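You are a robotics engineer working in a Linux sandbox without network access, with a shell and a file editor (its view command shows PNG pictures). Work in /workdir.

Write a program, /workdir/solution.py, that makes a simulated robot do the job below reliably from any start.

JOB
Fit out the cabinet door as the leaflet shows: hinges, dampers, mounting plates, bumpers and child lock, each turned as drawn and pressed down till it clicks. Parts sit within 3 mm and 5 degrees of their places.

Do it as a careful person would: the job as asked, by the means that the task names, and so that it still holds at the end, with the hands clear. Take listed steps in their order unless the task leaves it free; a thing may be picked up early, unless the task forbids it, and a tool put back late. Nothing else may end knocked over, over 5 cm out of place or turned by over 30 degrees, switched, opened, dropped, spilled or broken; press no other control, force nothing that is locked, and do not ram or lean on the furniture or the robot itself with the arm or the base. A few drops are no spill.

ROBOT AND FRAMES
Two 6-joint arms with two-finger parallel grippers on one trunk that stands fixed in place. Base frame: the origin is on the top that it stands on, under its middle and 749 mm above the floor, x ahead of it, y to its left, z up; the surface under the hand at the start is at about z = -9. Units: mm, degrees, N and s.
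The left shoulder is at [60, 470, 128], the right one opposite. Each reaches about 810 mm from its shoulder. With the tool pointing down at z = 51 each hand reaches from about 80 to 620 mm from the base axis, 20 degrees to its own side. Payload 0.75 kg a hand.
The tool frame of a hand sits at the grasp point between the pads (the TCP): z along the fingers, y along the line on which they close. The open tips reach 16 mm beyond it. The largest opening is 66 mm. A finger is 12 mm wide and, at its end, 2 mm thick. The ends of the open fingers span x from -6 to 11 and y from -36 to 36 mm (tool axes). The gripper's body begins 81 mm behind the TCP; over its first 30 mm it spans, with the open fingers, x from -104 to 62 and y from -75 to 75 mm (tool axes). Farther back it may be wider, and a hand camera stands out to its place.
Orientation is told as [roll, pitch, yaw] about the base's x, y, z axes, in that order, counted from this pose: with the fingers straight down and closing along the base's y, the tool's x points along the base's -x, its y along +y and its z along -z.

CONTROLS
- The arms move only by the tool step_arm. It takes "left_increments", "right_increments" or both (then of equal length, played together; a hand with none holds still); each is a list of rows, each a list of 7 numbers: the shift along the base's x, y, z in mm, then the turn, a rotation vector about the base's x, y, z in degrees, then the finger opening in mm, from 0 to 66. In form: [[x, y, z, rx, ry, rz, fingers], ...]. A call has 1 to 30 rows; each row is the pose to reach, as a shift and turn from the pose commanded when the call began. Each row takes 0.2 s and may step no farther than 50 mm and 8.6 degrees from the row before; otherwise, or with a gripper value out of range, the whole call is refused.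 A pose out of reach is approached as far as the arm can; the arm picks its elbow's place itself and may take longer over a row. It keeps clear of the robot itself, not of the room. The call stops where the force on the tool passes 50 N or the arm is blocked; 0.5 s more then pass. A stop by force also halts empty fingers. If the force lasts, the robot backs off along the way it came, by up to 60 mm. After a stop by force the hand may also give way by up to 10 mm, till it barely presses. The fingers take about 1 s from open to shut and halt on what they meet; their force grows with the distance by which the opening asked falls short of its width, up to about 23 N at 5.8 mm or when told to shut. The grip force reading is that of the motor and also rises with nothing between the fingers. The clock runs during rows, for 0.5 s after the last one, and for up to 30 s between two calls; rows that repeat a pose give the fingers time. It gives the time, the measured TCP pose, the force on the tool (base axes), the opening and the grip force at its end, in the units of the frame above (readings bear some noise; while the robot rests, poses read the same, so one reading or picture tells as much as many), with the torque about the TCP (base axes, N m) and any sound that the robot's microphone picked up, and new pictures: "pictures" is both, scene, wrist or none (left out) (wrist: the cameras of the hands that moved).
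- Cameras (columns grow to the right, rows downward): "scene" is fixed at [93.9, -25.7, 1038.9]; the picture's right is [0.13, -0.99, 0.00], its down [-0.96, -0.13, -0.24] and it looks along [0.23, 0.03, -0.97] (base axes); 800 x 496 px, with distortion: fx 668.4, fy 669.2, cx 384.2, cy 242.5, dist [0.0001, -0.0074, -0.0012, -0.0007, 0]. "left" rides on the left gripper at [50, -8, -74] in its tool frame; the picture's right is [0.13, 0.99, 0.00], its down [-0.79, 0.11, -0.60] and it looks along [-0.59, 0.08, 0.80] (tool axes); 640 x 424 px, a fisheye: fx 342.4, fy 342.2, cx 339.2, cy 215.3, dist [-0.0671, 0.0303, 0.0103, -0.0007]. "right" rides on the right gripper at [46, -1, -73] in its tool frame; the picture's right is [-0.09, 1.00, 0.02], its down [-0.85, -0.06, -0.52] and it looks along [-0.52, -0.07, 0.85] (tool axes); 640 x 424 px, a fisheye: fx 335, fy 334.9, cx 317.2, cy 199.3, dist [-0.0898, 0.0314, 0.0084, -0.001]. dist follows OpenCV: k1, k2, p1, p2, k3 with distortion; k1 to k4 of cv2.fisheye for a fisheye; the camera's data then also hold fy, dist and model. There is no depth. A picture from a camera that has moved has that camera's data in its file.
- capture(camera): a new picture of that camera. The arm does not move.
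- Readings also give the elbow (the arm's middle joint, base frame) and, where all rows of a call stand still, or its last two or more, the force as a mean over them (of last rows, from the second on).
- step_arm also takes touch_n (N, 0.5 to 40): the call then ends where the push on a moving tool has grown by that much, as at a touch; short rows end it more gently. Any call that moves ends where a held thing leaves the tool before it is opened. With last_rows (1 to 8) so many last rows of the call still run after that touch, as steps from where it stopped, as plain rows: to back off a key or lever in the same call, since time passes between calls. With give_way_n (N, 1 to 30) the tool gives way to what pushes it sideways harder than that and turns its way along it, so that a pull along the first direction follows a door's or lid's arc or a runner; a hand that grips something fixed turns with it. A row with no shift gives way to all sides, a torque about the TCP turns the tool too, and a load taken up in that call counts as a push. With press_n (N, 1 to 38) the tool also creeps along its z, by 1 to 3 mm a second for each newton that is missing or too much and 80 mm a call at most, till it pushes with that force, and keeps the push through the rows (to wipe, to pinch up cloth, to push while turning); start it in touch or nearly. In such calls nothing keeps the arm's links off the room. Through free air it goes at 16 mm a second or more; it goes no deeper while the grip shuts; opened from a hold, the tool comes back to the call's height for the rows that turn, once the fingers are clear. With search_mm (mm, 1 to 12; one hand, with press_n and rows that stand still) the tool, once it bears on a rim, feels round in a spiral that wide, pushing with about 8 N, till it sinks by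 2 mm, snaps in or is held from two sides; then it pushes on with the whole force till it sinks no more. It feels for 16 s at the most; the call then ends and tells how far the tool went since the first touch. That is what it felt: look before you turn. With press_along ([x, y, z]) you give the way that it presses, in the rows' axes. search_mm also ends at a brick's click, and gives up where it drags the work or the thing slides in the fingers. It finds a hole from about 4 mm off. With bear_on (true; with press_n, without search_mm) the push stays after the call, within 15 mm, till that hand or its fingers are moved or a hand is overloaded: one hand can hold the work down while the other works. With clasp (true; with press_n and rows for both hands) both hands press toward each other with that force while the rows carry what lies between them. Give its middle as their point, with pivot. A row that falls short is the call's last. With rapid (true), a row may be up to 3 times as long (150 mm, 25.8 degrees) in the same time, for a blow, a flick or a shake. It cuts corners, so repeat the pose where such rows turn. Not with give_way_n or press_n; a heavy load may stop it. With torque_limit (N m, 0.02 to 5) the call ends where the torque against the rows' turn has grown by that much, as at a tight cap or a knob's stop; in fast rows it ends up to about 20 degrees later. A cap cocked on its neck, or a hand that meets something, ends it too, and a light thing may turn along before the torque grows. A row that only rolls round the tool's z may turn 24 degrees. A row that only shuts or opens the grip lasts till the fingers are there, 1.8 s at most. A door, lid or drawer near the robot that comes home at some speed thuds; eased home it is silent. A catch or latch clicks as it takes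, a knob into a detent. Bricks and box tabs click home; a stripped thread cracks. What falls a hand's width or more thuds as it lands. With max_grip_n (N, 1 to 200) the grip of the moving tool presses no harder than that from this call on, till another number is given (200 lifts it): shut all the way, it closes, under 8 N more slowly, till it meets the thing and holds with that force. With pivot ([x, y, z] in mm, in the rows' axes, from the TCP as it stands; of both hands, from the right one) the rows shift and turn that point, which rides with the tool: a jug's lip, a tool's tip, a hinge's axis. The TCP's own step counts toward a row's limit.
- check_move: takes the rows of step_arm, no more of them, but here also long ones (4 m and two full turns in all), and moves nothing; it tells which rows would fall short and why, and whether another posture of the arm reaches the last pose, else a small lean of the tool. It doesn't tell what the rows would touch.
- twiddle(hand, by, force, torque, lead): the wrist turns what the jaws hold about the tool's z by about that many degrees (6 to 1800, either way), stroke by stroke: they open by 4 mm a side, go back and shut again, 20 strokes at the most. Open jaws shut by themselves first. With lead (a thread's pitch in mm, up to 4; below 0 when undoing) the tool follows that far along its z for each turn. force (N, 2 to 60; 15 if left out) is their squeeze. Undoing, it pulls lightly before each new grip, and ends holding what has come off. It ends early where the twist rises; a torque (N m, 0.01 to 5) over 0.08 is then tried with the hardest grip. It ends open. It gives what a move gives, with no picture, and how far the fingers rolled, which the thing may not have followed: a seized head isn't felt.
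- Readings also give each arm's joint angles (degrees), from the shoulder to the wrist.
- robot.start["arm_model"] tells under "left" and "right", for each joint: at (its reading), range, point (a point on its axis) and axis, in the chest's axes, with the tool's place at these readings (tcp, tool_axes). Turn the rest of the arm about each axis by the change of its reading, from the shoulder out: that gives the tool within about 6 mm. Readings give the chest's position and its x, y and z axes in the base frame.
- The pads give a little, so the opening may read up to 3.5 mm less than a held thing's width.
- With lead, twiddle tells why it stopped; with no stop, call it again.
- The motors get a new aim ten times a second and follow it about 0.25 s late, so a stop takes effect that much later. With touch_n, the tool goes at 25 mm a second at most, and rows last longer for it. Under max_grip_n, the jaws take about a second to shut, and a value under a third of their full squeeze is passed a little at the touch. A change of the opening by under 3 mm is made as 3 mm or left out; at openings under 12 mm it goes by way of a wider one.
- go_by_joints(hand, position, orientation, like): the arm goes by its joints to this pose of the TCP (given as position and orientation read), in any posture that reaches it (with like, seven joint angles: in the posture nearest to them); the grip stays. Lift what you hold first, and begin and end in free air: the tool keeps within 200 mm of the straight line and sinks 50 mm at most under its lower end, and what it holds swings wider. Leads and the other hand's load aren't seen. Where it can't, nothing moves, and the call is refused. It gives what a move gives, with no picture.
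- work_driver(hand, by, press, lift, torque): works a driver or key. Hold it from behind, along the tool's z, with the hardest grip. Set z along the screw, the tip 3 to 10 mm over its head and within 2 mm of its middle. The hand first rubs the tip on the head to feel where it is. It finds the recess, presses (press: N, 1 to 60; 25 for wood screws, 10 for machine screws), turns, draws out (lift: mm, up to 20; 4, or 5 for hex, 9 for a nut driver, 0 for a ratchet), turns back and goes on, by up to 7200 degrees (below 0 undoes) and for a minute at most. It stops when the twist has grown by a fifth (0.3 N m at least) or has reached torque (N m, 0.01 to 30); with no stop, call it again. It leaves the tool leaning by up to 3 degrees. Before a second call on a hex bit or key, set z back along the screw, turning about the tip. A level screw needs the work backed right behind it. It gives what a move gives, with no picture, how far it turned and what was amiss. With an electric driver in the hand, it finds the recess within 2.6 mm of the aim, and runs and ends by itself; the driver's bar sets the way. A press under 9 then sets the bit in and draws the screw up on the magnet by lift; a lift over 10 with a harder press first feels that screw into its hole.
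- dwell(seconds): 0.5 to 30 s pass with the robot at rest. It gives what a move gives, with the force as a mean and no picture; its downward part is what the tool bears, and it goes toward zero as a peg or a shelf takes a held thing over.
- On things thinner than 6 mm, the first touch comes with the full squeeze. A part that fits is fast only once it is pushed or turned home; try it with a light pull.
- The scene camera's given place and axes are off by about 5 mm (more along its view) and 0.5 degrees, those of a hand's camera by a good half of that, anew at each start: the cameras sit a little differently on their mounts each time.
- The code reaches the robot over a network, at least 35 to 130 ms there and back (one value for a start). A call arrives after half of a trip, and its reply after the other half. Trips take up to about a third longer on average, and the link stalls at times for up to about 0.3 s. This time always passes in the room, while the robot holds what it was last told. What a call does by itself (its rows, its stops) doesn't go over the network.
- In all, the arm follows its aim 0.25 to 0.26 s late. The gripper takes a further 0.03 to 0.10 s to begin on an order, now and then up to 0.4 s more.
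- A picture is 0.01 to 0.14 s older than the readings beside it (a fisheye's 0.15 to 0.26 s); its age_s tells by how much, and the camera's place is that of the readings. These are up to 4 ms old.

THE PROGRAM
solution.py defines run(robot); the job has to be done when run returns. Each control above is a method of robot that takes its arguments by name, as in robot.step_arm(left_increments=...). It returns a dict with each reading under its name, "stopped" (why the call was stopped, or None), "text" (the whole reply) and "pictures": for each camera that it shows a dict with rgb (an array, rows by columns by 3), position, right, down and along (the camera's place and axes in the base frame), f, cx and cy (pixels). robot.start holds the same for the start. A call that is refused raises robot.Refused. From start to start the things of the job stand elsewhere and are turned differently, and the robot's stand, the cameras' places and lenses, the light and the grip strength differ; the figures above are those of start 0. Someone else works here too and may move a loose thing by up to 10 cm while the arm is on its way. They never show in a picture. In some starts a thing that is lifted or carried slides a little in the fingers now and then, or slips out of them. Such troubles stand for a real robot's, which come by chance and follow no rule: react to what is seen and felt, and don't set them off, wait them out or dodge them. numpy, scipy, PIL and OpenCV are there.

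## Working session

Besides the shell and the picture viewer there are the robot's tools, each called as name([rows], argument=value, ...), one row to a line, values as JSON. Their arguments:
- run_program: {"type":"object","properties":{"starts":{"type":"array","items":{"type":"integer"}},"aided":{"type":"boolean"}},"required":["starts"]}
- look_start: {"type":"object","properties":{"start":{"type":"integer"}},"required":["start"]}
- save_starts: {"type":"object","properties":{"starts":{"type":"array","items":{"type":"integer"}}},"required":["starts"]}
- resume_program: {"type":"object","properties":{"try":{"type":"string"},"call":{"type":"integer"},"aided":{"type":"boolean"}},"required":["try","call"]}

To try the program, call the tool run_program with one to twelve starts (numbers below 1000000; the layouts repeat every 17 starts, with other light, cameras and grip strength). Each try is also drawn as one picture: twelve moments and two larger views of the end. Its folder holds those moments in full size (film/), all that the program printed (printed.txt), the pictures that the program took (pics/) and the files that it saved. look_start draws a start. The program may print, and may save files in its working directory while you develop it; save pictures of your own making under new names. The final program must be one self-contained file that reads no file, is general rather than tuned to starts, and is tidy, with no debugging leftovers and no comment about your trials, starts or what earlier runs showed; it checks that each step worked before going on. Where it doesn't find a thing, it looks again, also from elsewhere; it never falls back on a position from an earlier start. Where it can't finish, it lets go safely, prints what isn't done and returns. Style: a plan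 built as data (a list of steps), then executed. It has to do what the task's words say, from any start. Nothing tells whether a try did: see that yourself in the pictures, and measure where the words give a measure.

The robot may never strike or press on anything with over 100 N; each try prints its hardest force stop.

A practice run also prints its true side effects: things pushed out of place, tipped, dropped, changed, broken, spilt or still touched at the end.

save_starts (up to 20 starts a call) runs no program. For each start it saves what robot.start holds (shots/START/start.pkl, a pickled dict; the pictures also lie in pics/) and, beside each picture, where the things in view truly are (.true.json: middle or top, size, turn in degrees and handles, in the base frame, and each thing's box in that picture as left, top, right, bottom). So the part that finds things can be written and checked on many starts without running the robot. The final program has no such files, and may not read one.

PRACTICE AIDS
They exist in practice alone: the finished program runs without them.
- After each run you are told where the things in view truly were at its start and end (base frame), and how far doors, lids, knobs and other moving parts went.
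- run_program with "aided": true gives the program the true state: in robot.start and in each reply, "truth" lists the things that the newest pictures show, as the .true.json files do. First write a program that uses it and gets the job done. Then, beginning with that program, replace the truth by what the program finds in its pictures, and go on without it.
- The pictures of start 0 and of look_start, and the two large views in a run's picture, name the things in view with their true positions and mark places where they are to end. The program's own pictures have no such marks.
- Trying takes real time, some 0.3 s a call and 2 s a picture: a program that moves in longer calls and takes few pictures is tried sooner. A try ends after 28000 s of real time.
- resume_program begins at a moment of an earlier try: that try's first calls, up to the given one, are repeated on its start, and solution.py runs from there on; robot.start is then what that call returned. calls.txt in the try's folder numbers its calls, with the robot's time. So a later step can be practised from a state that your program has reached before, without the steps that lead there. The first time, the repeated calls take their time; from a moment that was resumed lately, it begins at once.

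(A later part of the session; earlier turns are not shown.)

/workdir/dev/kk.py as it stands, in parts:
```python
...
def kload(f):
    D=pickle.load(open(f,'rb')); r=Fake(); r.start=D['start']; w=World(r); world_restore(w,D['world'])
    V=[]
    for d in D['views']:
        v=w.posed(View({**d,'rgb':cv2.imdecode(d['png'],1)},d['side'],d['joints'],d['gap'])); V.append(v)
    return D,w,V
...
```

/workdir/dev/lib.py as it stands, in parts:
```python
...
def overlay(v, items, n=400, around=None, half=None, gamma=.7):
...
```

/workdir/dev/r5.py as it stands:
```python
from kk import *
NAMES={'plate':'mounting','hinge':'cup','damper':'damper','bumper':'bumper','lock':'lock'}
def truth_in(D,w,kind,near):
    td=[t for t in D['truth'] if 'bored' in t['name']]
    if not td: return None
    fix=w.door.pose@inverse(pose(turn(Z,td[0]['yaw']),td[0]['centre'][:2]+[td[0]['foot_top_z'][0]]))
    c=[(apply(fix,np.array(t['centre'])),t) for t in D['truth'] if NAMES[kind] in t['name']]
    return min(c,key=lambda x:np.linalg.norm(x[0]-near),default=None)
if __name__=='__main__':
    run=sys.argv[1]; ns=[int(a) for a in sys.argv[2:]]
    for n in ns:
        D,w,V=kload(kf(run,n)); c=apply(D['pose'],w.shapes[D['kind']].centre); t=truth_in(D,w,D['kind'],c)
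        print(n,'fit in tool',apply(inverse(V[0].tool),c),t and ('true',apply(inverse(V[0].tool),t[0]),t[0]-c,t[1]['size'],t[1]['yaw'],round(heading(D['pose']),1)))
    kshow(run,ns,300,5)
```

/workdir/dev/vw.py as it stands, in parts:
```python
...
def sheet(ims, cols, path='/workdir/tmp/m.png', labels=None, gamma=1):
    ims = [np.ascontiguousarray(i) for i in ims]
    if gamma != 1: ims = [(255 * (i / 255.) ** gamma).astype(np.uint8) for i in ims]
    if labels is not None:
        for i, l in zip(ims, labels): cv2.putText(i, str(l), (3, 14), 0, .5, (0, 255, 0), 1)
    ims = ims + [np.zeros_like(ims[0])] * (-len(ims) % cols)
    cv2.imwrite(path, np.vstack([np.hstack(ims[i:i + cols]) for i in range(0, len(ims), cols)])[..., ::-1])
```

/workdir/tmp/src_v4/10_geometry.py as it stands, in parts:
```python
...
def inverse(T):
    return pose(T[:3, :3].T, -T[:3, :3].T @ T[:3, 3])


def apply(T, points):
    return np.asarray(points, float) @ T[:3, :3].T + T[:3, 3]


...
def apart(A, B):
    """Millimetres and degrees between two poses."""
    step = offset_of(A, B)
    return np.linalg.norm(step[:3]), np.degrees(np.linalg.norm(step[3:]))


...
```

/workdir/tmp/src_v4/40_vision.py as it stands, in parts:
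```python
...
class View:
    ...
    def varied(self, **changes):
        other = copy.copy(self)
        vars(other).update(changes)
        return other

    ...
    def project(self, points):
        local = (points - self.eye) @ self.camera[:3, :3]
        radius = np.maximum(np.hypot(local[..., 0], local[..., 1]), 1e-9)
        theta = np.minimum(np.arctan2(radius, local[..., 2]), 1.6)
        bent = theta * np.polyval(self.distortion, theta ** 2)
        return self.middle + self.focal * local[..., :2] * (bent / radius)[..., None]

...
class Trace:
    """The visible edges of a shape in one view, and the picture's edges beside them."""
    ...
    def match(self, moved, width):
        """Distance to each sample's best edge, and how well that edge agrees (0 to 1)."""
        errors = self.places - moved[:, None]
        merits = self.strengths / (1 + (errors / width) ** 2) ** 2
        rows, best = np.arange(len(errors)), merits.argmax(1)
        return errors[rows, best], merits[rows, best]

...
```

View /workdir/tmp/m.png

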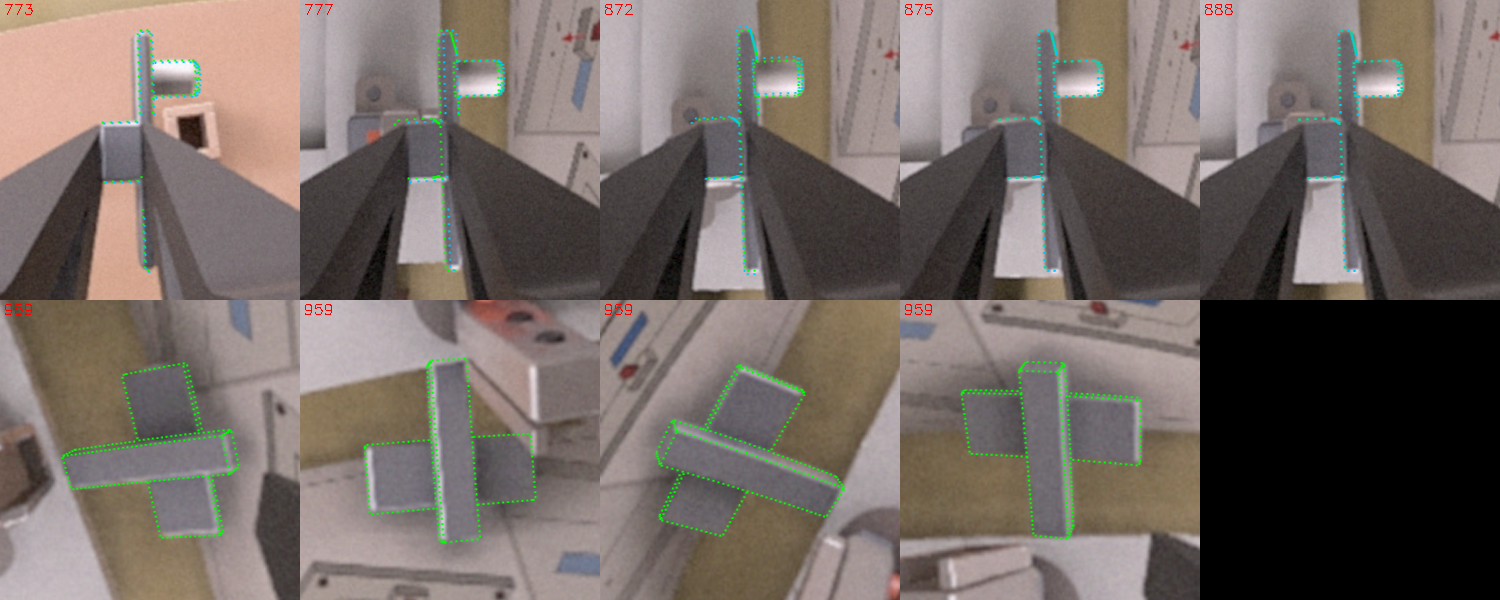

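```bash
cd /workdir; python3 - <<'E'
import re,glob,numpy as np
n=0
for f in sorted(glob.glob('runs/02[13]_*/log.txt')):
    first=False; kind=''
    for l in open(f):
        if '=====' in l: kind=l.split('=====')[1].split('{')[0].split()[-1]
        if '  shut' in l: first=True
        m=re.search(r'(\d+) load (\S+) (\[(.*?)\])? gap (\S+).*still (\S+)}',l)
        if m:
            o=np.array([float(x) for x in m[4].split()]) if m[4] else np.zeros(6); n+=1
            if np.linalg.norm(o[:3])>1.3+first or np.linalg.norm(o[3:])>2+first: print(f[5:17],m[1],kind,'FIRST'*first,m[2],'still',m[6],o.tolist(),m[5])
            first=False
print(n)
E
sed -n '/^class Trace/,$p' src/40_vision.py
```

```text
021_start133 359 hinge  0.55/30 still 0.43/11 [1.5, -0.4, 0.4, 0.3, 1.1, 0.0] 17.9
021_start133 680 plate  0.62/17 still 0.43/4 [-1.6, 0.3, -0.8, 1.6, 3.7, 0.6] 7.0
021_start133 869 plate FIRST 0.70/18 still 0.12/-11 [-1.4, -0.0, -0.6, -2.5, -1.9, 3.2] 6.5
021_start133 873 plate  0.69/18 still 0.54/10 [-0.1, 0.2, -0.1, 1.3, -0.5, 1.5] 6.5
021_start133 1623 lock FIRST 0.52/26 still 0.33/-3 [-0.9, 0.1, -0.8, -0.7, 2.9, -0.6] 45.2
021_start133 1675 lock  0.60/35 still 0.38/4 [0.0, 0.3, -0.6, -0.6, 2.4, -0.3] 45.2
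021_start147 415 damper FIRST 0.59/18 still 0.47/9 [0.7, -0.1, 0.4, 0.1, 3.9, -0.3] 23.3
021_start147 419 damper  0.62/21 still 0.51/12 [-0.4, -0.0, -0.7, 0.1, -3.5, 0.1] 23.3
021_start147 466 damper  0.55/16 still 0.33/-1 [-0.3, -0.1, -0.4, 0.2, 2.2, 0.6] 23.3
021_start148 542 damper  0.59/19 still 0.52/13 [0.1, 0.2, -0.2, -0.2, 2.0, 0.3] 23.2
021_start148 571 damper  0.54/15 still 0.43/6 [0.7, 0.0, 0.5, 0.4, 7.5, 0.2] 23.2
021_start148 576 damper  0.61/20 still 0.44/7 [0.0, 0.1, -0.5, -0.5, -4.4, -0.1] 23.2
021_start148 765 plate  0.62/14 still 0.29/-3 [1.9, 0.0, -3.4, 0.0, 2.2, 0.1] 10.0
021_start148 962 bumper FIRST 0.38/1 still 0.12/-7 [2.3, -1.4, -1.4, -3.4, 2.9, -13.1] 7.6
021_start148 964 bumper  0.68/7 still 0.34/0 [-0.0, 1.4, -0.1, 3.1, 2.2, -11.1] 7.6
021_start151 893 plate  0.59/14 still 0.51/9 [0.3, 0.0, 0.1, 2.4, -0.5, -0.1] 7.4
021_start152 206 hinge FIRST 0.59/55 still 0.24/-23 [0.1, 0.6, -0.1, -2.4, -1.2, -4.6] 12.5
021_start152 402 hinge  0.63/26 still 0.33/-1 [-0.0, -0.1, -0.1, -0.7, -3.5, 0.5] 17.1
021_start152 633 damper FIRST 0.61/20 still 0.45/8 [1.6, 0.1, -2.8, -1.0, 0.6, 1.4] 22.9
021_start152 820 plate  0.62/17 still 0.44/5 [-0.8, 0.1, -1.0, 1.1, 2.5, 0.1] 6.7
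021_start152 1006 bumper FIRST 0.56/5 still 0.41/1 [-0.2, -0.0, -0.1, -0.2, -4.2, -0.3] 11.9
021_start152 1838 lock  0.60/30 still 0.48/16 [0.4, 0.2, -0.7, -0.3, 2.1, -0.1] 44.4
023_start153 385 damper FIRST 0.57/16 still 0.47/9 [-0.4, -0.2, 0.1, 2.2, 2.1, 0.5] 21.2
023_start153 438 damper  0.49/12 still 0.34/0 [0.2, -0.3, -1.6, 2.3, 1.7, 0.9] 21.2
023_start153 576 damper FIRST 0.60/20 still 0.42/6 [0.8, -0.2, -2.4, -0.4, -2.3, -0.6] 27.0
023_start153 579 damper  0.61/21 still 0.28/-5 [-0.2, 0.1, -2.3, -0.7, 0.0, -0.1] 27.0
023_start153 943 plate FIRST 0.54/15 still 0.28/-5 [0.5, 0.6, 0.1, -0.5, 2.7, 4.4] 9.5
023_start153 947 plate  0.65/16 still 0.41/3 [2.3, 0.3, -5.3, 0.3, -2.7, -3.0] 7.3
023_start153 1585 plate FIRST 0.74/53 still 0.38/5 [0.6, 0.0, -0.8, -5.3, 1.7, -5.0] 7.5
023_start156 396 damper FIRST 0.50/13 still 0.39/3 [0.1, -0.1, 0.6, 1.9, 5.6, -0.6] 23.2
023_start156 403 damper  0.52/14 still 0.47/10 [0.0, -0.4, -0.0, 2.8, -1.2, 2.6] 23.2
023_start156 448 damper  0.62/17 still 0.55/13 [-0.3, 0.2, -0.3, 0.5, -3.8, -0.5] 23.2
023_start156 593 damper FIRST 0.71/24 still 0.28/-4 [1.8, -0.3, -1.3, -2.4, 0.4, -2.0] 23.2
023_start156 600 damper  0.50/11 still 0.42/5 [-0.5, -0.4, -0.2, 3.4, -5.9, 2.5] 23.2
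023_start156 609 damper  0.54/13 still 0.46/8 [1.7, -0.1, -5.0, -1.7, 0.2, -2.6] 23.2
023_start156 614 damper  0.56/15 still 0.42/5 [-2.0, 0.4, 5.5, 1.7, 0.6, 1.9] 23.2
023_start156 622 damper  0.60/16 still 0.49/10 [1.0, -0.2, -1.0, 1.9, 4.4, 1.2] 23.2
023_start156 666 damper FIRST 0.60/19 still 0.35/0 [1.6, 0.2, -2.0, 0.4, 1.9, -1.9] 23.2
023_start158 307 hinge FIRST 0.68/29 still 0.47/11 [0.6, 0.4, -2.6, 0.1, 0.8, 0.1] 18.9
023_start158 400 damper  0.59/22 still 0.24/-9 [0.5, 0.2, -3.0, -2.1, -0.8, -0.8] 27.8
023_start158 587 damper  0.60/21 still 0.47/11 [1.3, 0.2, -2.4, 0.0, -0.1, -0.1] 24.8
023_start158 777 plate  0.58/15 still 0.44/5 [-0.3, 1.4, -0.2, 4.1, 2.3, 2.6] 7.8
023_start158 872 plate  0.57/14 still 0.42/5 [1.7, -0.3, -2.8, -0.3, 0.2, -0.6] 7.8
023_start158 977 plate FIRST 0.51/9 still 0.31/-1 [-0.2, 0.3, -3.0, 0.3, 2.7, -0.9] 10.7
023_start158 1528 lock  0.70/47 still 0.23/-16 [-0.1, 0.1, -2.2, -0.7, 2.7, -0.3] 48.5
023_start159 667 damper  0.48/10 still 0.42/5 [-0.4, -0.0, 1.0, 2.5, -1.2, 1.2] 23.1
023_start162 412 damper  0.57/22 still 0.52/17 [0.8, -0.6, -0.2, 2.2, 3.7, 1.2] 30.4
023_start162 897 plate  0.65/15 still 0.49/7 [2.0, 0.2, -3.8, 1.4, -1.1, 0.2] 7.0
023_start162 1013 bumper FIRST 0.69/9 still 0.33/0 [0.5, -0.1, 0.1, -0.0, -3.8, -0.2] 11.9
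023_start162 1103 bumper FIRST 0.71/11 still 0.58/7 [0.1, -0.1, 0.0, -2.2, 3.3, -4.4] 15.7
023_start166 301 hinge FIRST 0.61/26 still 0.23/-13 [3.9, 0.3, -5.3, 1.3, -0.9, -0.0] 18.0
023_start166 448 damper FIRST 0.61/21 still 0.39/3 [1.5, -0.3, -1.8, 1.1, 1.1, 0.0] 24.0
023_start166 502 damper  0.52/13 still 0.28/-5 [0.5, -0.0, -3.1, -0.7, -2.8, -1.5] 24.0
023_start166 601 damper  0.65/28 still 0.13/-19 [-1.5, 0.1, -3.1, 0.6, 0.1, -0.6] 24.0
023_start166 605 damper  0.66/30 still 0.38/2 [-1.3, 0.1, -0.7, -0.5, -2.3, 1.1] 24.0
023_start166 749 plate FIRST 0.60/14 still 0.46/5 [-0.1, -0.9, -0.4, -3.2, -0.3, -1.4] 7.2
023_start166 753 plate  0.57/13 still 0.46/6 [-1.0, -0.1, 1.4, -0.3, 1.3, 1.9] 7.2
023_start166 839 plate FIRST 0.59/14 still 0.34/0 [0.6, 0.0, 0.0, -3.2, -0.0, -1.2] 7.2
023_start166 843 plate  0.64/16 still 0.48/7 [1.2, -0.1, -3.7, 1.1, -1.4, 0.6] 7.2
572
class Trace:
    """The visible edges of a shape in one view, and the picture's edges beside them."""

    def __init__(self, shape, T, view, reach):
        self.view = view
        index, points, contour = shape.outline(apply(inverse(T), view.eye))
        seen = view.sees(apply(T, points))
        self.index, self.points, self.contour = index[seen], points[seen], contour[seen]
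        self.pixels = view.project(apply(T, self.points))
        along = view.project(apply(T, self.points + 0.1 * shape.tangents[self.index])) - self.pixels
        span = np.linalg.norm(along, axis=1) * 10 * shape.lengths[self.index]
        self.weights = np.minimum(span, 6) / 6 * np.where(self.contour | shape.flat[self.index], 1, 0.4)
        self.normals = unit(along)[:, ::-1] * (1, -1)
        if len(self.points) and reach:
            self._search(unit(along), int(reach))

    def _search(self, along, reach):
        """Finds the strongest edges on each sample's normal that run the way the model's does."""
        steps = np.arange(-reach - 2, reach + 3)
        line = self.pixels[:, None] + steps[:, None] * self.normals[:, None]
        before, centre, after = (self.view.colours(line + side * along[:, None]) for side in (-1.5, 0, 1.5))
        profile = (before + centre + after) / 3
        across = np.linalg.norm(profile[:, 2:] - profile[:, :-2], axis=2) / 2
        lengthwise = np.linalg.norm(after - before, axis=2)[:, 2:-2] / 3
        left, peak, right = across[:, :-2], across[:, 1:-1], across[:, 2:]
        floor = 0.025 * profile[:, 2:-2].mean(2) + 0.8 * self.view.grain
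        strength = peak ** 2 / (peak ** 2 + floor ** 2 + 4 * lengthwise ** 2) * ((peak >= left) & (peak > right))
        place = steps[2:-2] + np.clip(0.5 * (right - left) / np.maximum(2 * peak - left - right, 1e-6), -0.5, 0.5)
        best = np.argsort(-strength, axis=1)[:, :4]
        self.strengths = np.take_along_axis(strength, best, 1)
        self.places = np.take_along_axis(place, best, 1)

    def moved(self, T):
        """Pixels by which each sample has moved along its normal at another pose."""
        return ((self.view.project(apply(T, self.points)) - self.pixels) * self.normals).sum(1)

    def match(self, moved, width):
        """Distance to each sample's best edge, and how well that edge agrees (0 to 1)."""
        errors = self.places - moved[:, None]
        merits = self.strengths / (1 + (errors / width) ** 2) ** 2
        rows, best = np.arange(len(errors)), merits.argmax(1)
        return errors[rows, best], merits[rows, best]

    def jacobian(self, T):
        """Motion of the samples for a nudge of the pose."""
        places = apply(T, self.points)
        slope = np.stack([((self.view.project(places + 0.05 * axis) - self.pixels) * self.normals).sum(1) / 0.05
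                          for axis in T[:3, :3].T], 1)
        return np.c_[slope, np.cross(self.points, slope)]


@dataclass
class Fit:
    pose: np.ndarray
    score: float = 0.0        # share of the visible edges that the pictures confirm
    support: float = 0.0      # amount of confirmed edge
    merit: float = 0.0        # the same, beyond what chance would give
    evidence: float = 0.0     # the same again, with faint edges counting as much as strong ones
    information: np.ndarray = field(default_factory=lambda: np.zeros((6, 6)))


def fit_shape(shape, T, views, prior, reaches=(10, 6, 3, 2), anchor=None):
    """Moves a shape until its edges lie on those of the pictures; prior ties it to anchor."""
    anchor = T if anchor is None else anchor
    for reach in reaches:
        traces = [t for t in (Trace(shape, T, view, reach) for view in views) if len(t.points)]
        if not traces:
            return Fit(T)
        slopes = np.vstack([trace.jacobian(T) for trace in traces])
        weights = np.concatenate([trace.weights for trace in traces])
        for width in np.maximum(reach * np.array([1.0, 0.8, 0.6, 0.5]), 1.5):
            errors, merits = np.hstack([trace.match(trace.moved(T), width) for trace in traces])
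            weighted = slopes.T * (weights * merits / (0.4 * width) ** 2)
            information = weighted @ slopes
            T = nudged(T, np.linalg.solve(information + prior, weighted @ errors - prior @ offset_of(T, anchor)))
    merits = np.concatenate([trace.match(trace.moved(T), 2.0)[1] for trace in traces])
    support, evidence = weights @ merits, weights @ np.minimum(2 * merits - 0.5, 0.5)
    return Fit(T, support / (weights.sum() + 1), support, support - 0.35 * weights.sum(), evidence, information)


def swung(shape, T, view, span=40):
    """The pose, swung about the camera by up to span pixels to where its edges agree best."""
    trace = Trace(shape, T, view, 1.4 * span)
    if not len(trace.points):
        return T
    shifts = np.array(list(itertools.product(range(-span, span + 1, 3), repeat=2)))
    best = max(shifts, key=lambda shift: trace.weights @ trace.match(trace.normals @ shift, 4.0)[1])
    middle = trace.pixels.mean(0)
    rotation = cv2.Rodrigues(np.cross(view.rays(middle), view.rays(middle + best)))[0]
    return pose(rotation, view.eye - rotation @ view.eye) @ T
```

```bash
cd /workdir; sed -n '1,/^class Trace/p' src/40_vision.py; cd dev; export OMP_NUM_THREADS=1 OPENBLAS_NUM_THREADS=1; cat > r6.py <<'E'
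from r5 import *
def holds(pat):
    for r in sorted(glob.glob('/workdir/runs/'+pat)):
        cur=[]
        for f in sorted(glob.glob(r+'/k*.pkl')):
            if f.endswith('pick.pkl') and cur: yield cur; cur=[]
            if f.endswith('load.pkl'): cur.append(f)
        if cur: yield cur
def toolview(w,v):
    return v.varied(camera=inverse(v.tool)@v.camera,screens=[(s,inverse(v.tool)@T,m) for s,T,m in v.screens[:1]+[(p.shape,p.pose,1.5) for p in w.parts]])
def alike(shape,T,a,b):
    A=Trace(shape,T,a,3); B=Trace(shape,T,b.varied(camera=a.camera,screens=a.screens,field=a.field),3)
    pl,m=A.match(np.zeros(len(A.points)),2.5); wt=A.weights*m**2
    e,n=B.match(pl,2.5); 
    return wt@(n*(abs(e)<.8))/(wt@n), wt@(n*(abs(e)<.8))/(wt@m)
if __name__=='__main__':
    R=[]
    for H in holds('02[13]_*'):
        prev=None
        for f in H:
            D,w,V=kload(f); v=V[0]; tv=toolview(w,v); sh=w.shapes[D['kind']]; T=inverse(v.tool)@D['pose']
            t=truth_in(D,w,D['kind'],apply(D['pose'],sh.centre)); t=t and apply(inverse(v.tool),t[0])
            if prev: R.append((f.split('start')[1][:9],D['kind'],*alike(sh,prev[1],prev[0],tv),np.linalg.norm(t-prev[2]) if t is not None and prev[2] is not None else -1,*apart(T,prev[1])))
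            prev=tv,T,t
    pickle.dump(R,open('/workdir/tmp/r6.pkl','wb'))
    print(len(R),np.histogram([r[2] for r in R],np.arange(0,1.01,.1))[0],np.histogram([r[3] for r in R],np.arange(0,1.31,.1))[0])
    for r in R:
        if r[2]<.65 or r[4]>2.8 or r[5]>1.8: print('%s %s alike %.2f %.2f true %.1f fit %.1f %.1f'%r)
E
time python3 r6.py
```

```text
# ---------------------------------------------------------------- pictures

class View:
    """A fisheye picture with the camera's pose; screens are (shape, pose, margin) that block the sight."""

    def __init__(self, picture, side, joints, gap):
        self.side, self.joints, self.gap = side, joints, gap
        self.tool, self.camera, self.screens = np.eye(4), np.eye(4), []
        self.rgb = np.asarray(picture["rgb"])
        self.focal = np.array([picture["f"], picture["fy"]])
        self.middle = np.array([picture["cx"], picture["cy"]])
        self.distortion = np.r_[np.asarray(picture["dist"], float)[3::-1], 1]
        self.smooth = cv2.GaussianBlur(self.rgb.astype(np.float32), (0, 0), 0.7)
        self.grain = 0.3 + 1.5 * np.median(abs(self.rgb - self.smooth))
        self.field = self._lit_field()

    def _lit_field(self):
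        """The pixels inside the lens's image circle."""
        _, labels = cv2.connectedComponents((self.smooth.max(2) < 12).astype(np.uint8))
        corners = labels[[0, 0, -1, -1], [0, -1, 0, -1]]
        dark = np.isin(labels, corners[corners > 0]).astype(np.uint8)
        return cv2.dilate(dark, np.ones((21, 21), np.uint8)) == 0

    def varied(self, **changes):
        other = copy.copy(self)
        vars(other).update(changes)
        return other

    @property
    def eye(self):
        return self.camera[:3, 3]

    def project(self, points):
        local = (points - self.eye) @ self.camera[:3, :3]
        radius = np.maximum(np.hypot(local[..., 0], local[..., 1]), 1e-9)
        theta = np.minimum(np.arctan2(radius, local[..., 2]), 1.6)
        bent = theta * np.polyval(self.distortion, theta ** 2)
        return self.middle + self.focal * local[..., :2] * (bent / radius)[..., None]

    def rays(self, pixels):
        flat = (np.asarray(pixels, float) - self.middle) / self.focal
        bent = theta = np.maximum(np.linalg.norm(flat, axis=-1, keepdims=True), 1e-9)
        for _ in range(8):
            theta = bent / np.polyval(self.distortion, theta ** 2)
        return np.concatenate([flat / bent * np.sin(theta), np.cos(theta)], -1) @ self.camera[:3, :3].T

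    def on_plane(self, pixels, height):
        rays = self.rays(pixels)
        return self.eye + rays * (height - self.eye[2]) / np.minimum(rays[..., 2:], -1e-3)

    def sees(self, points, border=4):
        """Which points lie in the picture and behind no screen."""
        pixels = self.project(points).round().astype(int)
        size = np.array(self.field.shape[::-1])
        seen = ((pixels >= border) & (pixels < size - border)).all(1)
        seen[seen] = self.field[pixels[seen, 1], pixels[seen, 0]]
        for shape, T, margin in self.screens:
            back = inverse(T)
            seen[seen] = ~shape.hides(apply(back, points[seen]), apply(back, self.eye), margin)
        return seen

    def colours(self, pixels):
        """Colours at a two-dimensional array of pixel positions."""
        return cv2.remap(self.smooth, pixels.astype(np.float32), None, cv2.INTER_LINEAR,
                         borderMode=cv2.BORDER_REPLICATE)


class Trace:
383 [  0   0   1   4   6   8  10  37  63 254] [  1   6   7   5   9  16  37  34  80 105  75   7   1]
133/k0310 hinge alike 0.78 0.64 true 4.0 fit 0.3 0.4
133/k0359 hinge alike 0.70 0.47 true 2.3 fit 2.4 1.2
133/k0680 plate alike 0.47 0.27 true 6.0 fit 1.6 4.1
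133/k0873 plate alike 0.63 0.46 true 2.5 fit 1.2 2.1
133/k1052 plate alike 0.73 0.62 true 3.5 fit 0.7 0.5
133/k1675 lock alike 0.48 0.25 true 2.8 fit 0.6 2.5
138/k0299 hinge alike 0.93 0.81 true 3.0 fit 0.1 0.2
147/k0372 damper alike 0.59 0.50 true 0.9 fit 0.4 1.6
147/k0466 damper alike 0.54 0.28 true 1.9 fit 0.4 2.3
147/k0761 plate alike 0.64 0.53 true 2.5 fit 0.8 1.0
147/k0849 plate alike 0.53 0.25 true 3.5 fit 0.9 1.7
148/k0571 damper alike 0.50 0.28 true 3.2 fit 4.0 7.5
148/k0667 plate alike 0.59 0.43 true 2.4 fit 0.6 1.7
148/k0765 plate alike 0.73 0.53 true 1.2 fit 3.9 2.2
151/k0364 hinge alike 0.82 0.67 true 3.1 fit 0.3 0.4
151/k0465 damper alike 0.84 0.66 true 3.0 fit 0.4 0.5
151/k0893 plate alike 0.76 0.47 true 1.2 fit 2.0 2.5
151/k0992 plate alike 0.63 0.51 true 0.5 fit 0.1 0.1
152/k0402 hinge alike 0.77 0.36 true 1.6 fit 2.9 3.6
152/k0498 damper alike 0.95 0.84 true 3.1 fit 0.0 0.0
152/k0820 plate alike 0.39 0.19 true 2.6 fit 1.6 2.7
152/k1056 bumper alike 0.97 1.01 true 9.4 fit 0.0 0.0
152/k1292 bumper alike 1.00 1.17 true 3.0 fit 0.0 0.0
152/k1626 bumper alike 0.28 0.15 true 2.4 fit 0.8 0.3
152/k1676 bumper alike 0.53 0.34 true 6.6 fit 0.4 0.5
152/k1838 lock alike 0.76 0.53 true 3.3 fit 0.7 2.1
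154/k0210 hinge alike 0.93 0.95 true 3.8 fit 0.0 0.1
154/k0959 plate alike 0.67 0.55 true 3.7 fit 0.5 0.8
154/k1156 bumper alike 1.00 0.97 true 3.5 fit 0.0 0.0
154/k1291 lock alike 0.92 0.89 true 3.7 fit 0.0 0.2
154/k1340 lock alike 0.91 0.85 true 2.9 fit 0.0 0.1
153/k0438 damper alike 0.51 0.30 true 2.6 fit 1.9 3.0
153/k0579 damper alike 0.45 0.14 true 2.8 fit 2.2 0.7
153/k0947 plate alike 0.46 0.28 true 6.0 fit 6.3 4.0
156/k0609 damper alike 0.91 0.79 true 0.9 fit 5.4 3.2
156/k0614 damper alike 0.70 0.56 true 0.4 fit 5.8 2.6
156/k0622 damper alike 0.94 0.89 true 0.2 fit 2.0 5.0
156/k0966 plate alike 0.62 0.45 true 0.2 fit 1.2 1.5
156/k1524 lock alike 0.84 0.70 true 3.3 fit 0.4 0.7
157/k0672 plate alike 0.72 0.44 true 4.0 fit 0.5 1.3
158/k0400 damper alike 0.37 0.10 true 3.0 fit 3.3 2.4
158/k0587 damper alike 0.73 0.60 true 0.8 fit 2.7 0.2
158/k0777 plate alike 0.75 0.40 true 1.0 fit 3.1 5.4
158/k0872 plate alike 0.71 0.57 true 1.1 fit 2.3 0.7
158/k1528 lock alike 0.62 0.15 true 3.5 fit 2.0 2.8
159/k0834 plate alike 0.78 0.66 true 3.3 fit 0.7 0.8
162/k0412 damper alike 0.74 0.59 true 3.4 fit 1.0 4.4
162/k0804 plate alike 0.56 0.40 true 1.7 fit 0.8 0.4
162/k0897 plate alike 0.84 0.60 true 0.7 fit 4.3 1.8
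166/k0452 damper alike 0.91 0.77 true 5.1 fit 0.0 0.0
166/k0502 damper alike 0.33 0.13 true 4.1 fit 3.3 3.2
166/k0601 damper alike 0.34 0.06 true 5.8 fit 3.4 0.8
166/k0605 damper alike 0.50 0.24 true 2.2 fit 1.7 2.6
166/k0753 plate alike 0.59 0.44 true 3.0 fit 1.5 2.3
166/k0843 plate alike 0.61 0.42 true 8.2 fit 4.2 1.9
166/k1004 bumper alike 0.98 0.87 true 4.1 fit 0.0 0.0
166/k1303 lock alike 0.88 0.88 true 3.9 fit 0.2 0.6
real	0m35.870s
user	0m34.361s
sys	0m0.880s
```

```bash
cd /workdir/dev; export OMP_NUM_THREADS=1 OPENBLAS_NUM_THREADS=1; cat > r7.py <<'E'
from r6 import *
want=sys.argv[1:]; ims=[]
for H in holds('02[13]_*'):
    for a,b in zip(H,H[1:]):
        tag=b.split('start')[1][:9]
        if tag in want:
            D,w,V=kload(a); D2,w2,V2=kload(b); A=V[0].project(apply(D['pose'],w.shapes[D['kind']].corners)); c=(A.min(0)+A.max(0))/2; h=(A.max(0)-A.min(0)).max()*.56
            x,y=[overlay(v,[],310,c,h) for v in (V[0],V2[0])]
            e=[np.clip(np.hypot(*[cv2.Sobel(cv2.GaussianBlur(i.astype(np.float32).mean(2),(0,0),1.5),-1,*d) for d in ((1,0),(0,1))])*8,0,255) for i in (x,y)]
            z=np.dstack([e[0],e[1],e[1]]).astype(np.uint8); cv2.putText(x,tag,(3,14),0,.5,(255,0,0)); ims+=[x,y,z]
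sheet(ims,6)
E
python3 r7.py 158/k0777 148/k0765 162/k0897 166/k0843 147/k0849 152/k0820 156/k0609 133/k0680
```

```text
(no output)
```

View /workdir/tmp/m.png

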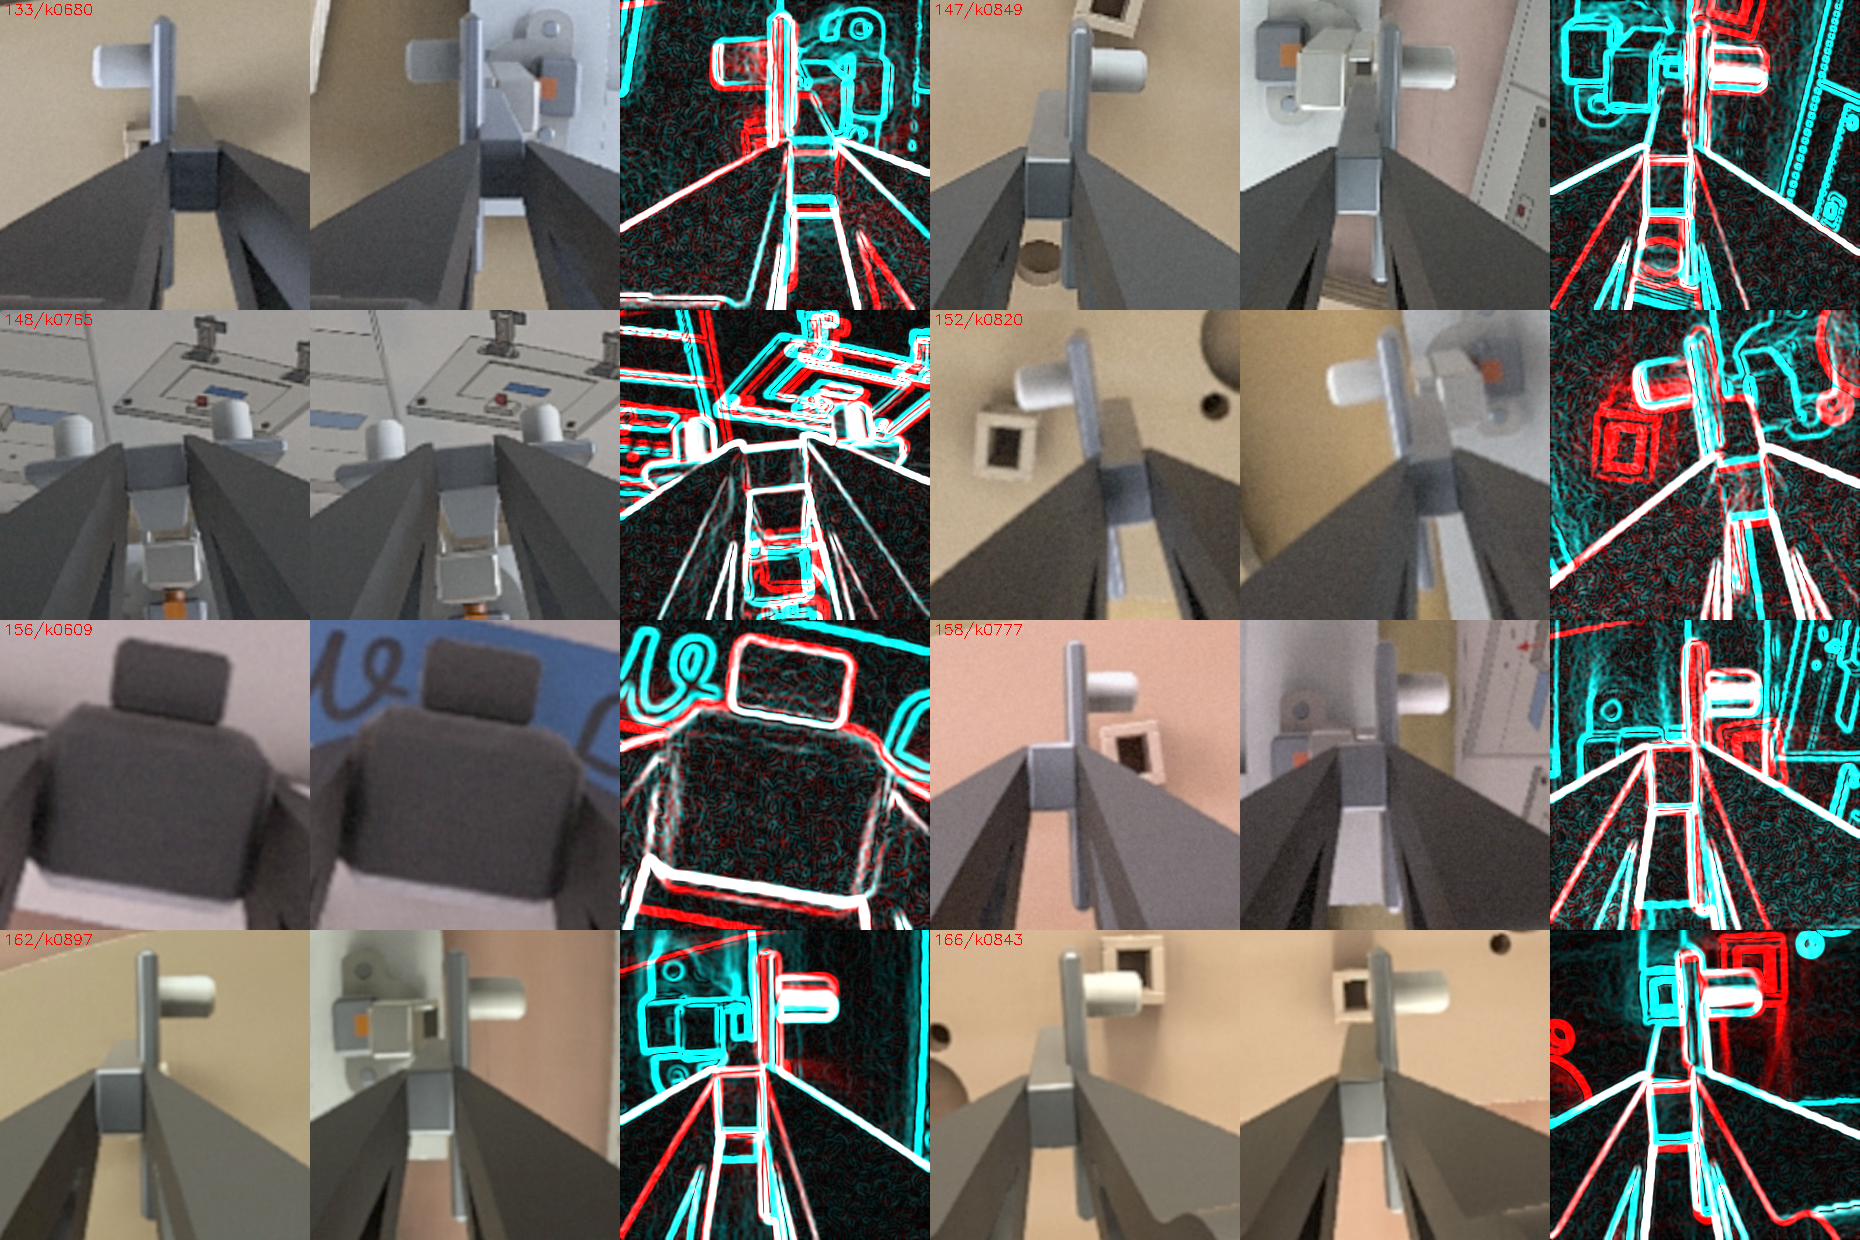

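```bash
cd /workdir; for s in 166 162 157 159 156; do echo $s; ./lg 023_start$s 1,400 190 | awk '/first mounting/,/first bumper/' | grep -v "pick\| at \|shut\|release\|=====\|press\|load [0-9./]* gap"; done
```

```text
166
1096 731 examine [340 398 50.] plate 4 1 0.56/86/115 up [0 0 1.] off [-0.3 0 0.2 0 0.3 -0.1] 
1096 731 plan L8 (346,396)up+0+0+1 t10^ o7 c0.2 > SEAT t9^ o7 c0.2 
1115 749 load 0.60/14 [-0.1 -0.9 -0.4 -3.2 -0.3 -1.4] gap 7.2 {still 0.46/5}
1126 753 load 0.57/13 [-1 -0.1 1.4 -0.3 1.3 1.9] gap 7.2 
1133 760 gauge [1.7 0.6 1.4] sight -0.98 [2.9 -1.7 9.1] 
1142 768 tap [0 0.] [0.3 -1.1 0.1] [0.2 -0.4 -0.1] [4.9 -0.4 11.4] 
1149 775 tap [0 0.2] [0.6 0.7 -6.1] [0 0 0.1] [3.5 -0.1 1.9] 
1155 779 down [-0.3 0.8 1.6] [0.8 -0.4 4.7] clicks 0 {2:30.0(-0.7,0.6) 2:19.5(-0.6,0.3) 2:9.8(-0.6,0.5) 2:1.6(-0.5,0.6)}
1175 795 examine [496 218 71.] plate 4 1 0.54/57/84 up [0 0 1.] off [0.2 -0.7 0.3 -1 0.3 -2.6] 
1214 822 examine [419 -194 50.] plate 4 1 0.54/66/93 up [0 0 1.] off [0.5 0.3 0.2 0.4 -0.4 0.1] 
1214 822 plan R8 (425,-192)up+0+0+1 t9^ o7 c0.2 > HOLDER t10^ o7 c0.2 | R11 t49^ o7 c1.9 > SEAT t49^ o7 c1.9 
1235 839 load 0.59/14 [0.6 0 0 -3.2 0 -1.2] gap 7.2 {still 0.34/0}
1244 843 load 0.64/16 [1.2 -0.1 -3.7 1.1 -1.4 0.6] gap 7.2 
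1255 855 gauge [-0.2 0.5 -1.3] sight -0.98 [1.1 1.3 9.2] 
1263 863 tap [0 0.] [-0.2 2.5 -3.1] [0.1 0.5 0.4] [0.9 1.4 2.7] 
1265 866 down [-1 1.9 0.9] [1.5 2.5 3 ] clicks 0 {2:6.3(-1.0,0.1) 2:4.2(-1.3,-0.6) 2:0.9(-0.7,-0.5)}
1284 881 examine [415 -212 51.] plate 4 2 0.57/61/82 up [0 -0.1 1 ] off [0 0.4 -0.1 -5.9 0.2 -0.3] 
1284 881 plan R11 (408,-212)up+0+0+1 t43^ o7 c1.2 > SEAT t49^ o7 c1.9 
1311 899 load 0.68/16 [-0.3 -0.1 -0.5 1.3 -0.3 -0.1] gap 10.4 {still 0.33/0}
1325 910 gauge [0.8 0.8 -0.1] sight -0.98 [1.1 1.5 4.3] 
1332 917 tap [0 0.] [0.2 -0.5 2.1] [0 0.1 -0.1] [8.6 14.5 1 ] 
1338 923 tap [-0.2 0.5] [0.6 0.8 3.8] [0.5 0.1 0 ] [9.1 15.2 1.2] 
1345 930 tap [-0.8 0.2] [0.1 0 -1.3] [0.1 -0.2 0 ] [1.1 -0.2 3.4] 
1355 937 down [-0.8 -0.5 2.2] [1.7 4.8 15.9] clicks 0 {2:30.9(0.7,-0.4) 2:18.9(1.1,-0.5) 2:6.0(1.0,-0.9) 2:2.5(0.5,0.4) 6:2.4(0.5,0.4) 10:2.3(0.5,0.7) 14:2.2(0.5,0.6)}
1392 955 examine [531 35 72.] plate 4 1 0.54/56/73 up [0 0 1.] off [-0.6 -0.1 -1.6 -1.1 0 1.8] 
162
1129 782 examine [305 390 42.] plate 4 1 0.53/61/86 up [0 0 1.] off [-0.5 -0.7 0.5 -1.2 0.4 0 ] 
1129 782 plan L7 (312,391)up+0+0+1 t10^ o7 c0.2 > SEAT t9^ o7 c0.2 
1159 804 load 0.66/20 [0 0.1 -0.8 0 0.4 0 ] gap 7.0 
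1169 816 gauge [1 -1.1 -0.7] sight -0.99 [3.8 -2.2 10.2] 
1177 824 tap [0 0.] [0.6 0.3 -4.2] [0 0.1 -0.1] [0.4 -0.9 2.5] 
1182 828 down [-0.2 0.8 1.6] [1.5 -1.2 4.7] clicks 0 {2:28.9(-1.0,-1.1) 2:18.9(-0.6,0.2) 2:9.8(-0.8,0.6) 2:1.6(-0.7,0.6)}
1202 843 examine [438 146 62.] plate 4 1 0.55/57/84 up [0 0 1.] off [1 0 -0.1 0.4 -0.2 -0.2] 
1247 874 examine [357 -286 41.] plate 4 1 0.55/62/83 up [0 0 1.] off [0.2 0.8 0.6 0.9 -0.8 0.7] 
1247 874 plan R7 (363,-286)up+0+0+1 t19^ o7 c0.2 > SEAT t20^ o7 c0.4 
1279 897 load 0.65/15 [2 0.2 -3.8 1.4 -1.1 0.2] gap 7.0 
1279 897 TROUBLE the plate has slid in the fingers 
1283 902 load 0.63/14 [0 0.6 0.1 0 0.4 1 ] gap 7.0 
1295 915 gauge [0.8 0.1 -4.1] sight -1.00 [11.7 10.8 2.8] 
1303 924 tap [0 0.] [-0.8 -0.7 3.1] [0.2 0.2 0 ] [5.8 5.6 -0.2] 
1310 930 tap [0.2 0.2] [0.8 1.3 3.2] [0.4 0.2 -0.1] [10 8 1.6] 
1317 937 tap [0.2 0 ] [1.2 -0.2 -4.9] [0.1 0 -0.1] [9.6 8.5 0.3] 
1324 943 down [0 -0.3 2 ] [5.8 4.9 10 ] clicks 0 {2:34.8(0.1,0.4) 2:28.6(-0.1,0.6) 2:23.7(-0.0,1.0) 2:15.9(0.1,0.1) 2:11.2(0.2,1.1) 2:2.0(0.1,0.3)}
1346 959 examine [461 -35 63.] plate 4 1 0.55/55/73 up [0 0 1.] off [0.3 -1.1 -1.1 -1.1 -1.3 -0.9] 
157
 976 650 examine [279 318 42.] plate 4 1 0.55/70/101 up [0 0 1.] off [-0.1 -0.1 1 -0.1 0.3 -0.2] 
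 976 650 plan L7 (285,317)up+0+0+1 t10^ o7 c0.2 > SEAT t9^ o7 c0.3 
 997 668 load 0.73/21 [-0.3 0.1 -0.2 0 0.1 0 ] gap 6.7 {still 0.63/15}
1007 672 load 0.63/17 [-0.3 -1 -0.1 -1 0.9 -0.1] gap 6.7 
1017 683 gauge [0.4 -1.7 0.3] sight -0.98 [0.4 -0.1 9.6] 
1025 691 tap [0 0.] [0.5 0.3 -3.3] [0 0.2 0.1] [0.6 -1.3 3.4] 
1031 695 down [-0.8 0.4 2.1] [1.6 -0.8 3.4] clicks 0 {2:31.1(-0.4,0.4) 2:21.1(-1.0,-0.2) 2:12.0(-0.1,-0.3) 2:2.1(-0.3,-0.1)}
1051 710 examine [425 104 62.] plate 4 1 0.55/58/84 up [0 0 1.] off [0.7 0.9 -0.6 0.4 -1 0.1] 
1103 744 examine [291 -341 42.] plate 4 1 0.54/58/80 up [0 0 1.] off [-0.5 0.6 0.3 0.9 0.8 0.5] 
1103 744 plan R7 (296,-342)up+0+0+1 t10^ o7 c0.2 > SEAT t10^ o7 c0.2 
1137 767 load 0.63/19 [0.4 0.9 -0.4 -0.5 -0.2 -0.1] gap 6.7 
1147 778 gauge [0.7 1.5 -0.7] sight -0.99 [3.5 2.8 10 ] 
1154 786 tap [0 0.] [0.1 0.7 -5.8] [0.1 0.2 0.2] [10.4 10.8 0.6] 
1161 790 down [-1.6 0.6 1.5] [-3.5 -2.6 6.8] clicks 0 {2:24.0(0.0,-1.4) 2:13.8(-0.2,-0.7) 2:2.6(-0.3,-0.5) 2:1.5(-0.3,-0.6)}
1180 805 examine [431 -70 62.] plate 4 1 0.53/48/73 up [0 0 1.] off [0.2 -0.5 -0.4 -1.7 0.5 -0.1] 
159
1078 747 examine [326 412 44.] plate 4 1 0.52/56/84 up [0 0 1.] off [-0.9 0.5 0.5 0.4 1.2 -1.8] 
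1078 747 plan L7 (331,410)up+0+0+1 t10^ o7 c0.2 > SEAT t9^ o7 c0.2 
1103 766 load 0.71/20 [0.2 0.2 -0.7 0.7 -0.2 0.1] gap 6.8 {still 0.62/15}
1124 782 gauge [0.5 -0.3 -0.1] sight -0.99 [3.8 -1.9 11.7] 
1132 790 tap [0 0.] [0.5 0.4 -4.1] [0.2 -0.1 0.2] [-0.1 -0.3 2.5] 
1139 795 down [-1 0.3 0.4] [3.4 -2.2 7.4] clicks 1 {2:31.1(-0.4,-1.3) 2:21.2(-0.3,-0.6) 2:11.9(-0.5,-0.2) 2:2.9(-0.2,-0.0) <heard: snap> 2:0.4(-0.3,-0.1)}
1164 811 examine [410 -220 43.] plate 4 1 0.58/78/102 up [0 0 1.] off [0.6 -0.1 -0.2 0.3 0 0.7] 
1164 811 plan R7 (414,-220)up+0+0+1 t9^ o7 c0.1 > HOLDER t10^ o7 c0.2 | R11 t39^ o7 c1.0 > SEAT t40^ o7 c1.0 
1192 830 load 0.70/21 [-0.2 -0.2 -0.1 -0.7 0.1 0.6] gap 6.8 {still 0.66/19}
1200 834 load 0.65/19 [-0.1 0.1 0 -0.1 -0.8 -0.2] gap 6.8 
1203 837 load 0.63/17 [-0.2 -0.1 -0.1 0.5 1 1 ] gap 6.8 
1210 845 gauge [0.3 -0.5 -0.5] sight -0.97 [1 2.6 12.4] 
1218 853 tap [0 0.] [0.3 0.1 -0.1] [0 -0.1 -0.2] [1.3 2.6 11.4] 
1225 860 tap [-0.5 -0.2] [-0.9 -0.4 0 ] [0.2 -0.1 -0.2] [-0.3 0.6 9.7] 
1232 867 tap [-0.2 0.8] [-0.6 0 0 ] [0.2 -0.1 -0.1] [-0.8 0 9.8] 
1239 874 tap [0.5 -1 ] [0.1 -1.1 0.1] [-0.1 -0.1 -0.2] [2.2 2.8 11.2] 
1246 881 tap [0 1.] [0.1 1.7 -3.3] [-0.1 0.1 -0.6] [1.3 0.9 3 ] 
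1248 884 down [0 1.6 0.1] [1.2 1.4 4.1] clicks 0 {2:5.8(-0.2,0.2) 2:2.7(-0.2,0.2) 2:0.1(-0.3,0.3)}
1269 899 examine [403 -235 43.] plate 4 2 0.57/64/89 up [0 -0.1 1 ] off [-0.1 -1.1 0.6 -7.6 0.1 -1.7] 
1269 899 plan R11 (396,-234)up+0+0+1 t32^ o7 c0.7 > SEAT t40^ o7 c1.0 
1302 917 load 0.69/22 [-0.5 0.1 0.5 -1.6 -1.2 -0.2] gap 9.9 {still 0.44/6}
1316 930 gauge [2.8 -1.2 0.6] sight -1.00 [1.5 2.7 5.4] 
1323 937 tap [0 0.] [1 -0.2 2.1] [0.3 0.2 0 ] [7.4 11.7 0.3] 
1330 944 tap [-0.2 0 ] [-0.8 -0.5 -5.2] [0 -0.3 0 ] [1.6 2.1 2.3] 
1339 951 down [-0.2 -1 3.9] [5.5 6.9 15.1] clicks 0 {2:30.4(0.7,-0.2) 2:21.2(0.8,0.2) 2:12.6(0.8,0.4) 2:4.5(0.6,0.4) 6:3.7(0.5,0.9) 10:3.8(0.6,1.2) 14:3.9(0.8,1.3)}
1371 968 examine [491 18 66.] plate 4 1 0.60/65/84 up [0 0 1.] off [-0.9 -0.2 -2.4 -1.1 0.6 0.9] 
156
1175 740 examine [306 -261 43.] plate 4 1 0.55/68/98 up [0 0 1.] off [0 0 0.2 0.1 0.2 -0.1] 
1175 740 plan R11 (312,-259)up+0+0+1 t30^ o7 c0.7 > SEAT t30^ o7 c1.1 
1219 771 gauge [0.1 1.9 0.1] sight -1.00 [5.5 14.5 2.6] 
1228 779 tap [0 0.] [0.2 -0.1 -3.2] [0 -0.1 0.2] [4.3 14.8 1.7] 
1239 786 down [-1.2 -0.7 3.1] [2.2 7.4 12.9] clicks 0 {2:34.2(-0.2,-0.5) 2:19.5(-1.0,-3.0) 2:6.1(-0.9,-0.8) 2:3.4(-0.7,4.5) 6:3.3(-0.6,4.7) 10:3.6(-1.4,1.7) 14:3.1(-1.3,0.4)}
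1272 805 examine [226 164 66.] plate 4 1 0.63/82/96 up [0 -0.8 -0.6] off [8 11.5 -11.3 -119.2 -51.4 26.4] 
1272 805 plan L11 (233,166)up+0-1-1 t16v o7 c0.7 > (288,24)up+0-1+0 t44^ o7 c1.2 | L11 t35v o7 c1.3 > SEAT t30^ o7 c0.8 
1297 823 load 0.65/14 [0.2 0.2 0 -1 -2.8 0 ] gap 10.0 {still 0.54/9}
1306 827 load 0.64/14 [0.4 -0.3 0.1 0 -0.6 -0.1] gap 10.0 
1316 837 down [0.3 1 0.4] [0.8 -1.7 8.2] clicks 0 
1340 853 examine [314 39 18.] plate 4 1 0.58/89/121 up [0 -0.9 0.4] off [-5 -1.3 -2.3 -1.2 0.6 -0.1] 
1340 853 plan L11 (286,29)up+0-1+0 t26v o7 c0.8 > SEAT t40^ o7 c2.0 
1369 872 load 0.67/20 [-0.3 -0.2 -0.1 -0.1 0.3 0.4] gap 10.0 {still 0.57/13}
1387 886 gauge [1 1.6 -0.3] sight -0.99 [1.5 -8 12.7] 
1396 894 tap [0 0.] [0.5 -0.2 -5.6] [-0.3 0 0 ] [-0.4 -1.5 2 ] 
1405 901 down [1.1 -0.8 4.7] [-2.7 3.2 25.5] clicks 0 {2:29.8(0.7,-0.2) 2:18.8(0.4,-0.1) 2:8.8(0.5,0.1) 2:4.8(0.8,0.4) 6:4.7(0.9,0.5) 10:4.7(0.9,0.4) 14:4.7(0.9,0.4)}
1429 916 examine [227 161 67.] plate 4 2 0.49/42/64 up [0 0 1.] off [-1.4 0.1 -3.3 -0.2 0.3 -0.1] 
1476 944 examine [350 337 44.] plate 4 1 0.52/66/103 up [0 0 1.] off [0.3 -0.2 0.3 -0.5 -0.2 -0.5] 
1476 944 plan L7 (355,333)up+0+0+1 t10^ o7 c0.2 > SEAT t10^ o7 c0.3 
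1499 963 load 0.70/19 [-0.1 -0.4 -0.8 0.1 0.7 0.5] gap 7.0 {still 0.60/14}
1504 966 load 0.67/17 [0.2 0.2 0 -0.8 -1 -0.7] gap 7.0 
1517 978 gauge [1.4 -0.8 -0.3] sight -0.98 [2.9 -2.2 10.6] 
1526 986 tap [0 0.] [0.5 0.1 -5.7] [0.1 -0.2 -0.1] [0.9 -0.4 2.9] 
1532 990 down [1.4 -0.8 1.2] [-0.7 2.2 7.9] clicks 0 {2:28.4(0.0,1.8) 2:17.7(0.1,2.1) 2:7.4(0.4,1.3) 2:1.2(1.1,0.3)}
1553 1005 examine [410 153 64.] plate 4 1 0.54/59/84 up [0 0 1.] off [-1.1 0.4 0 -0.4 0 -0.7] 
```

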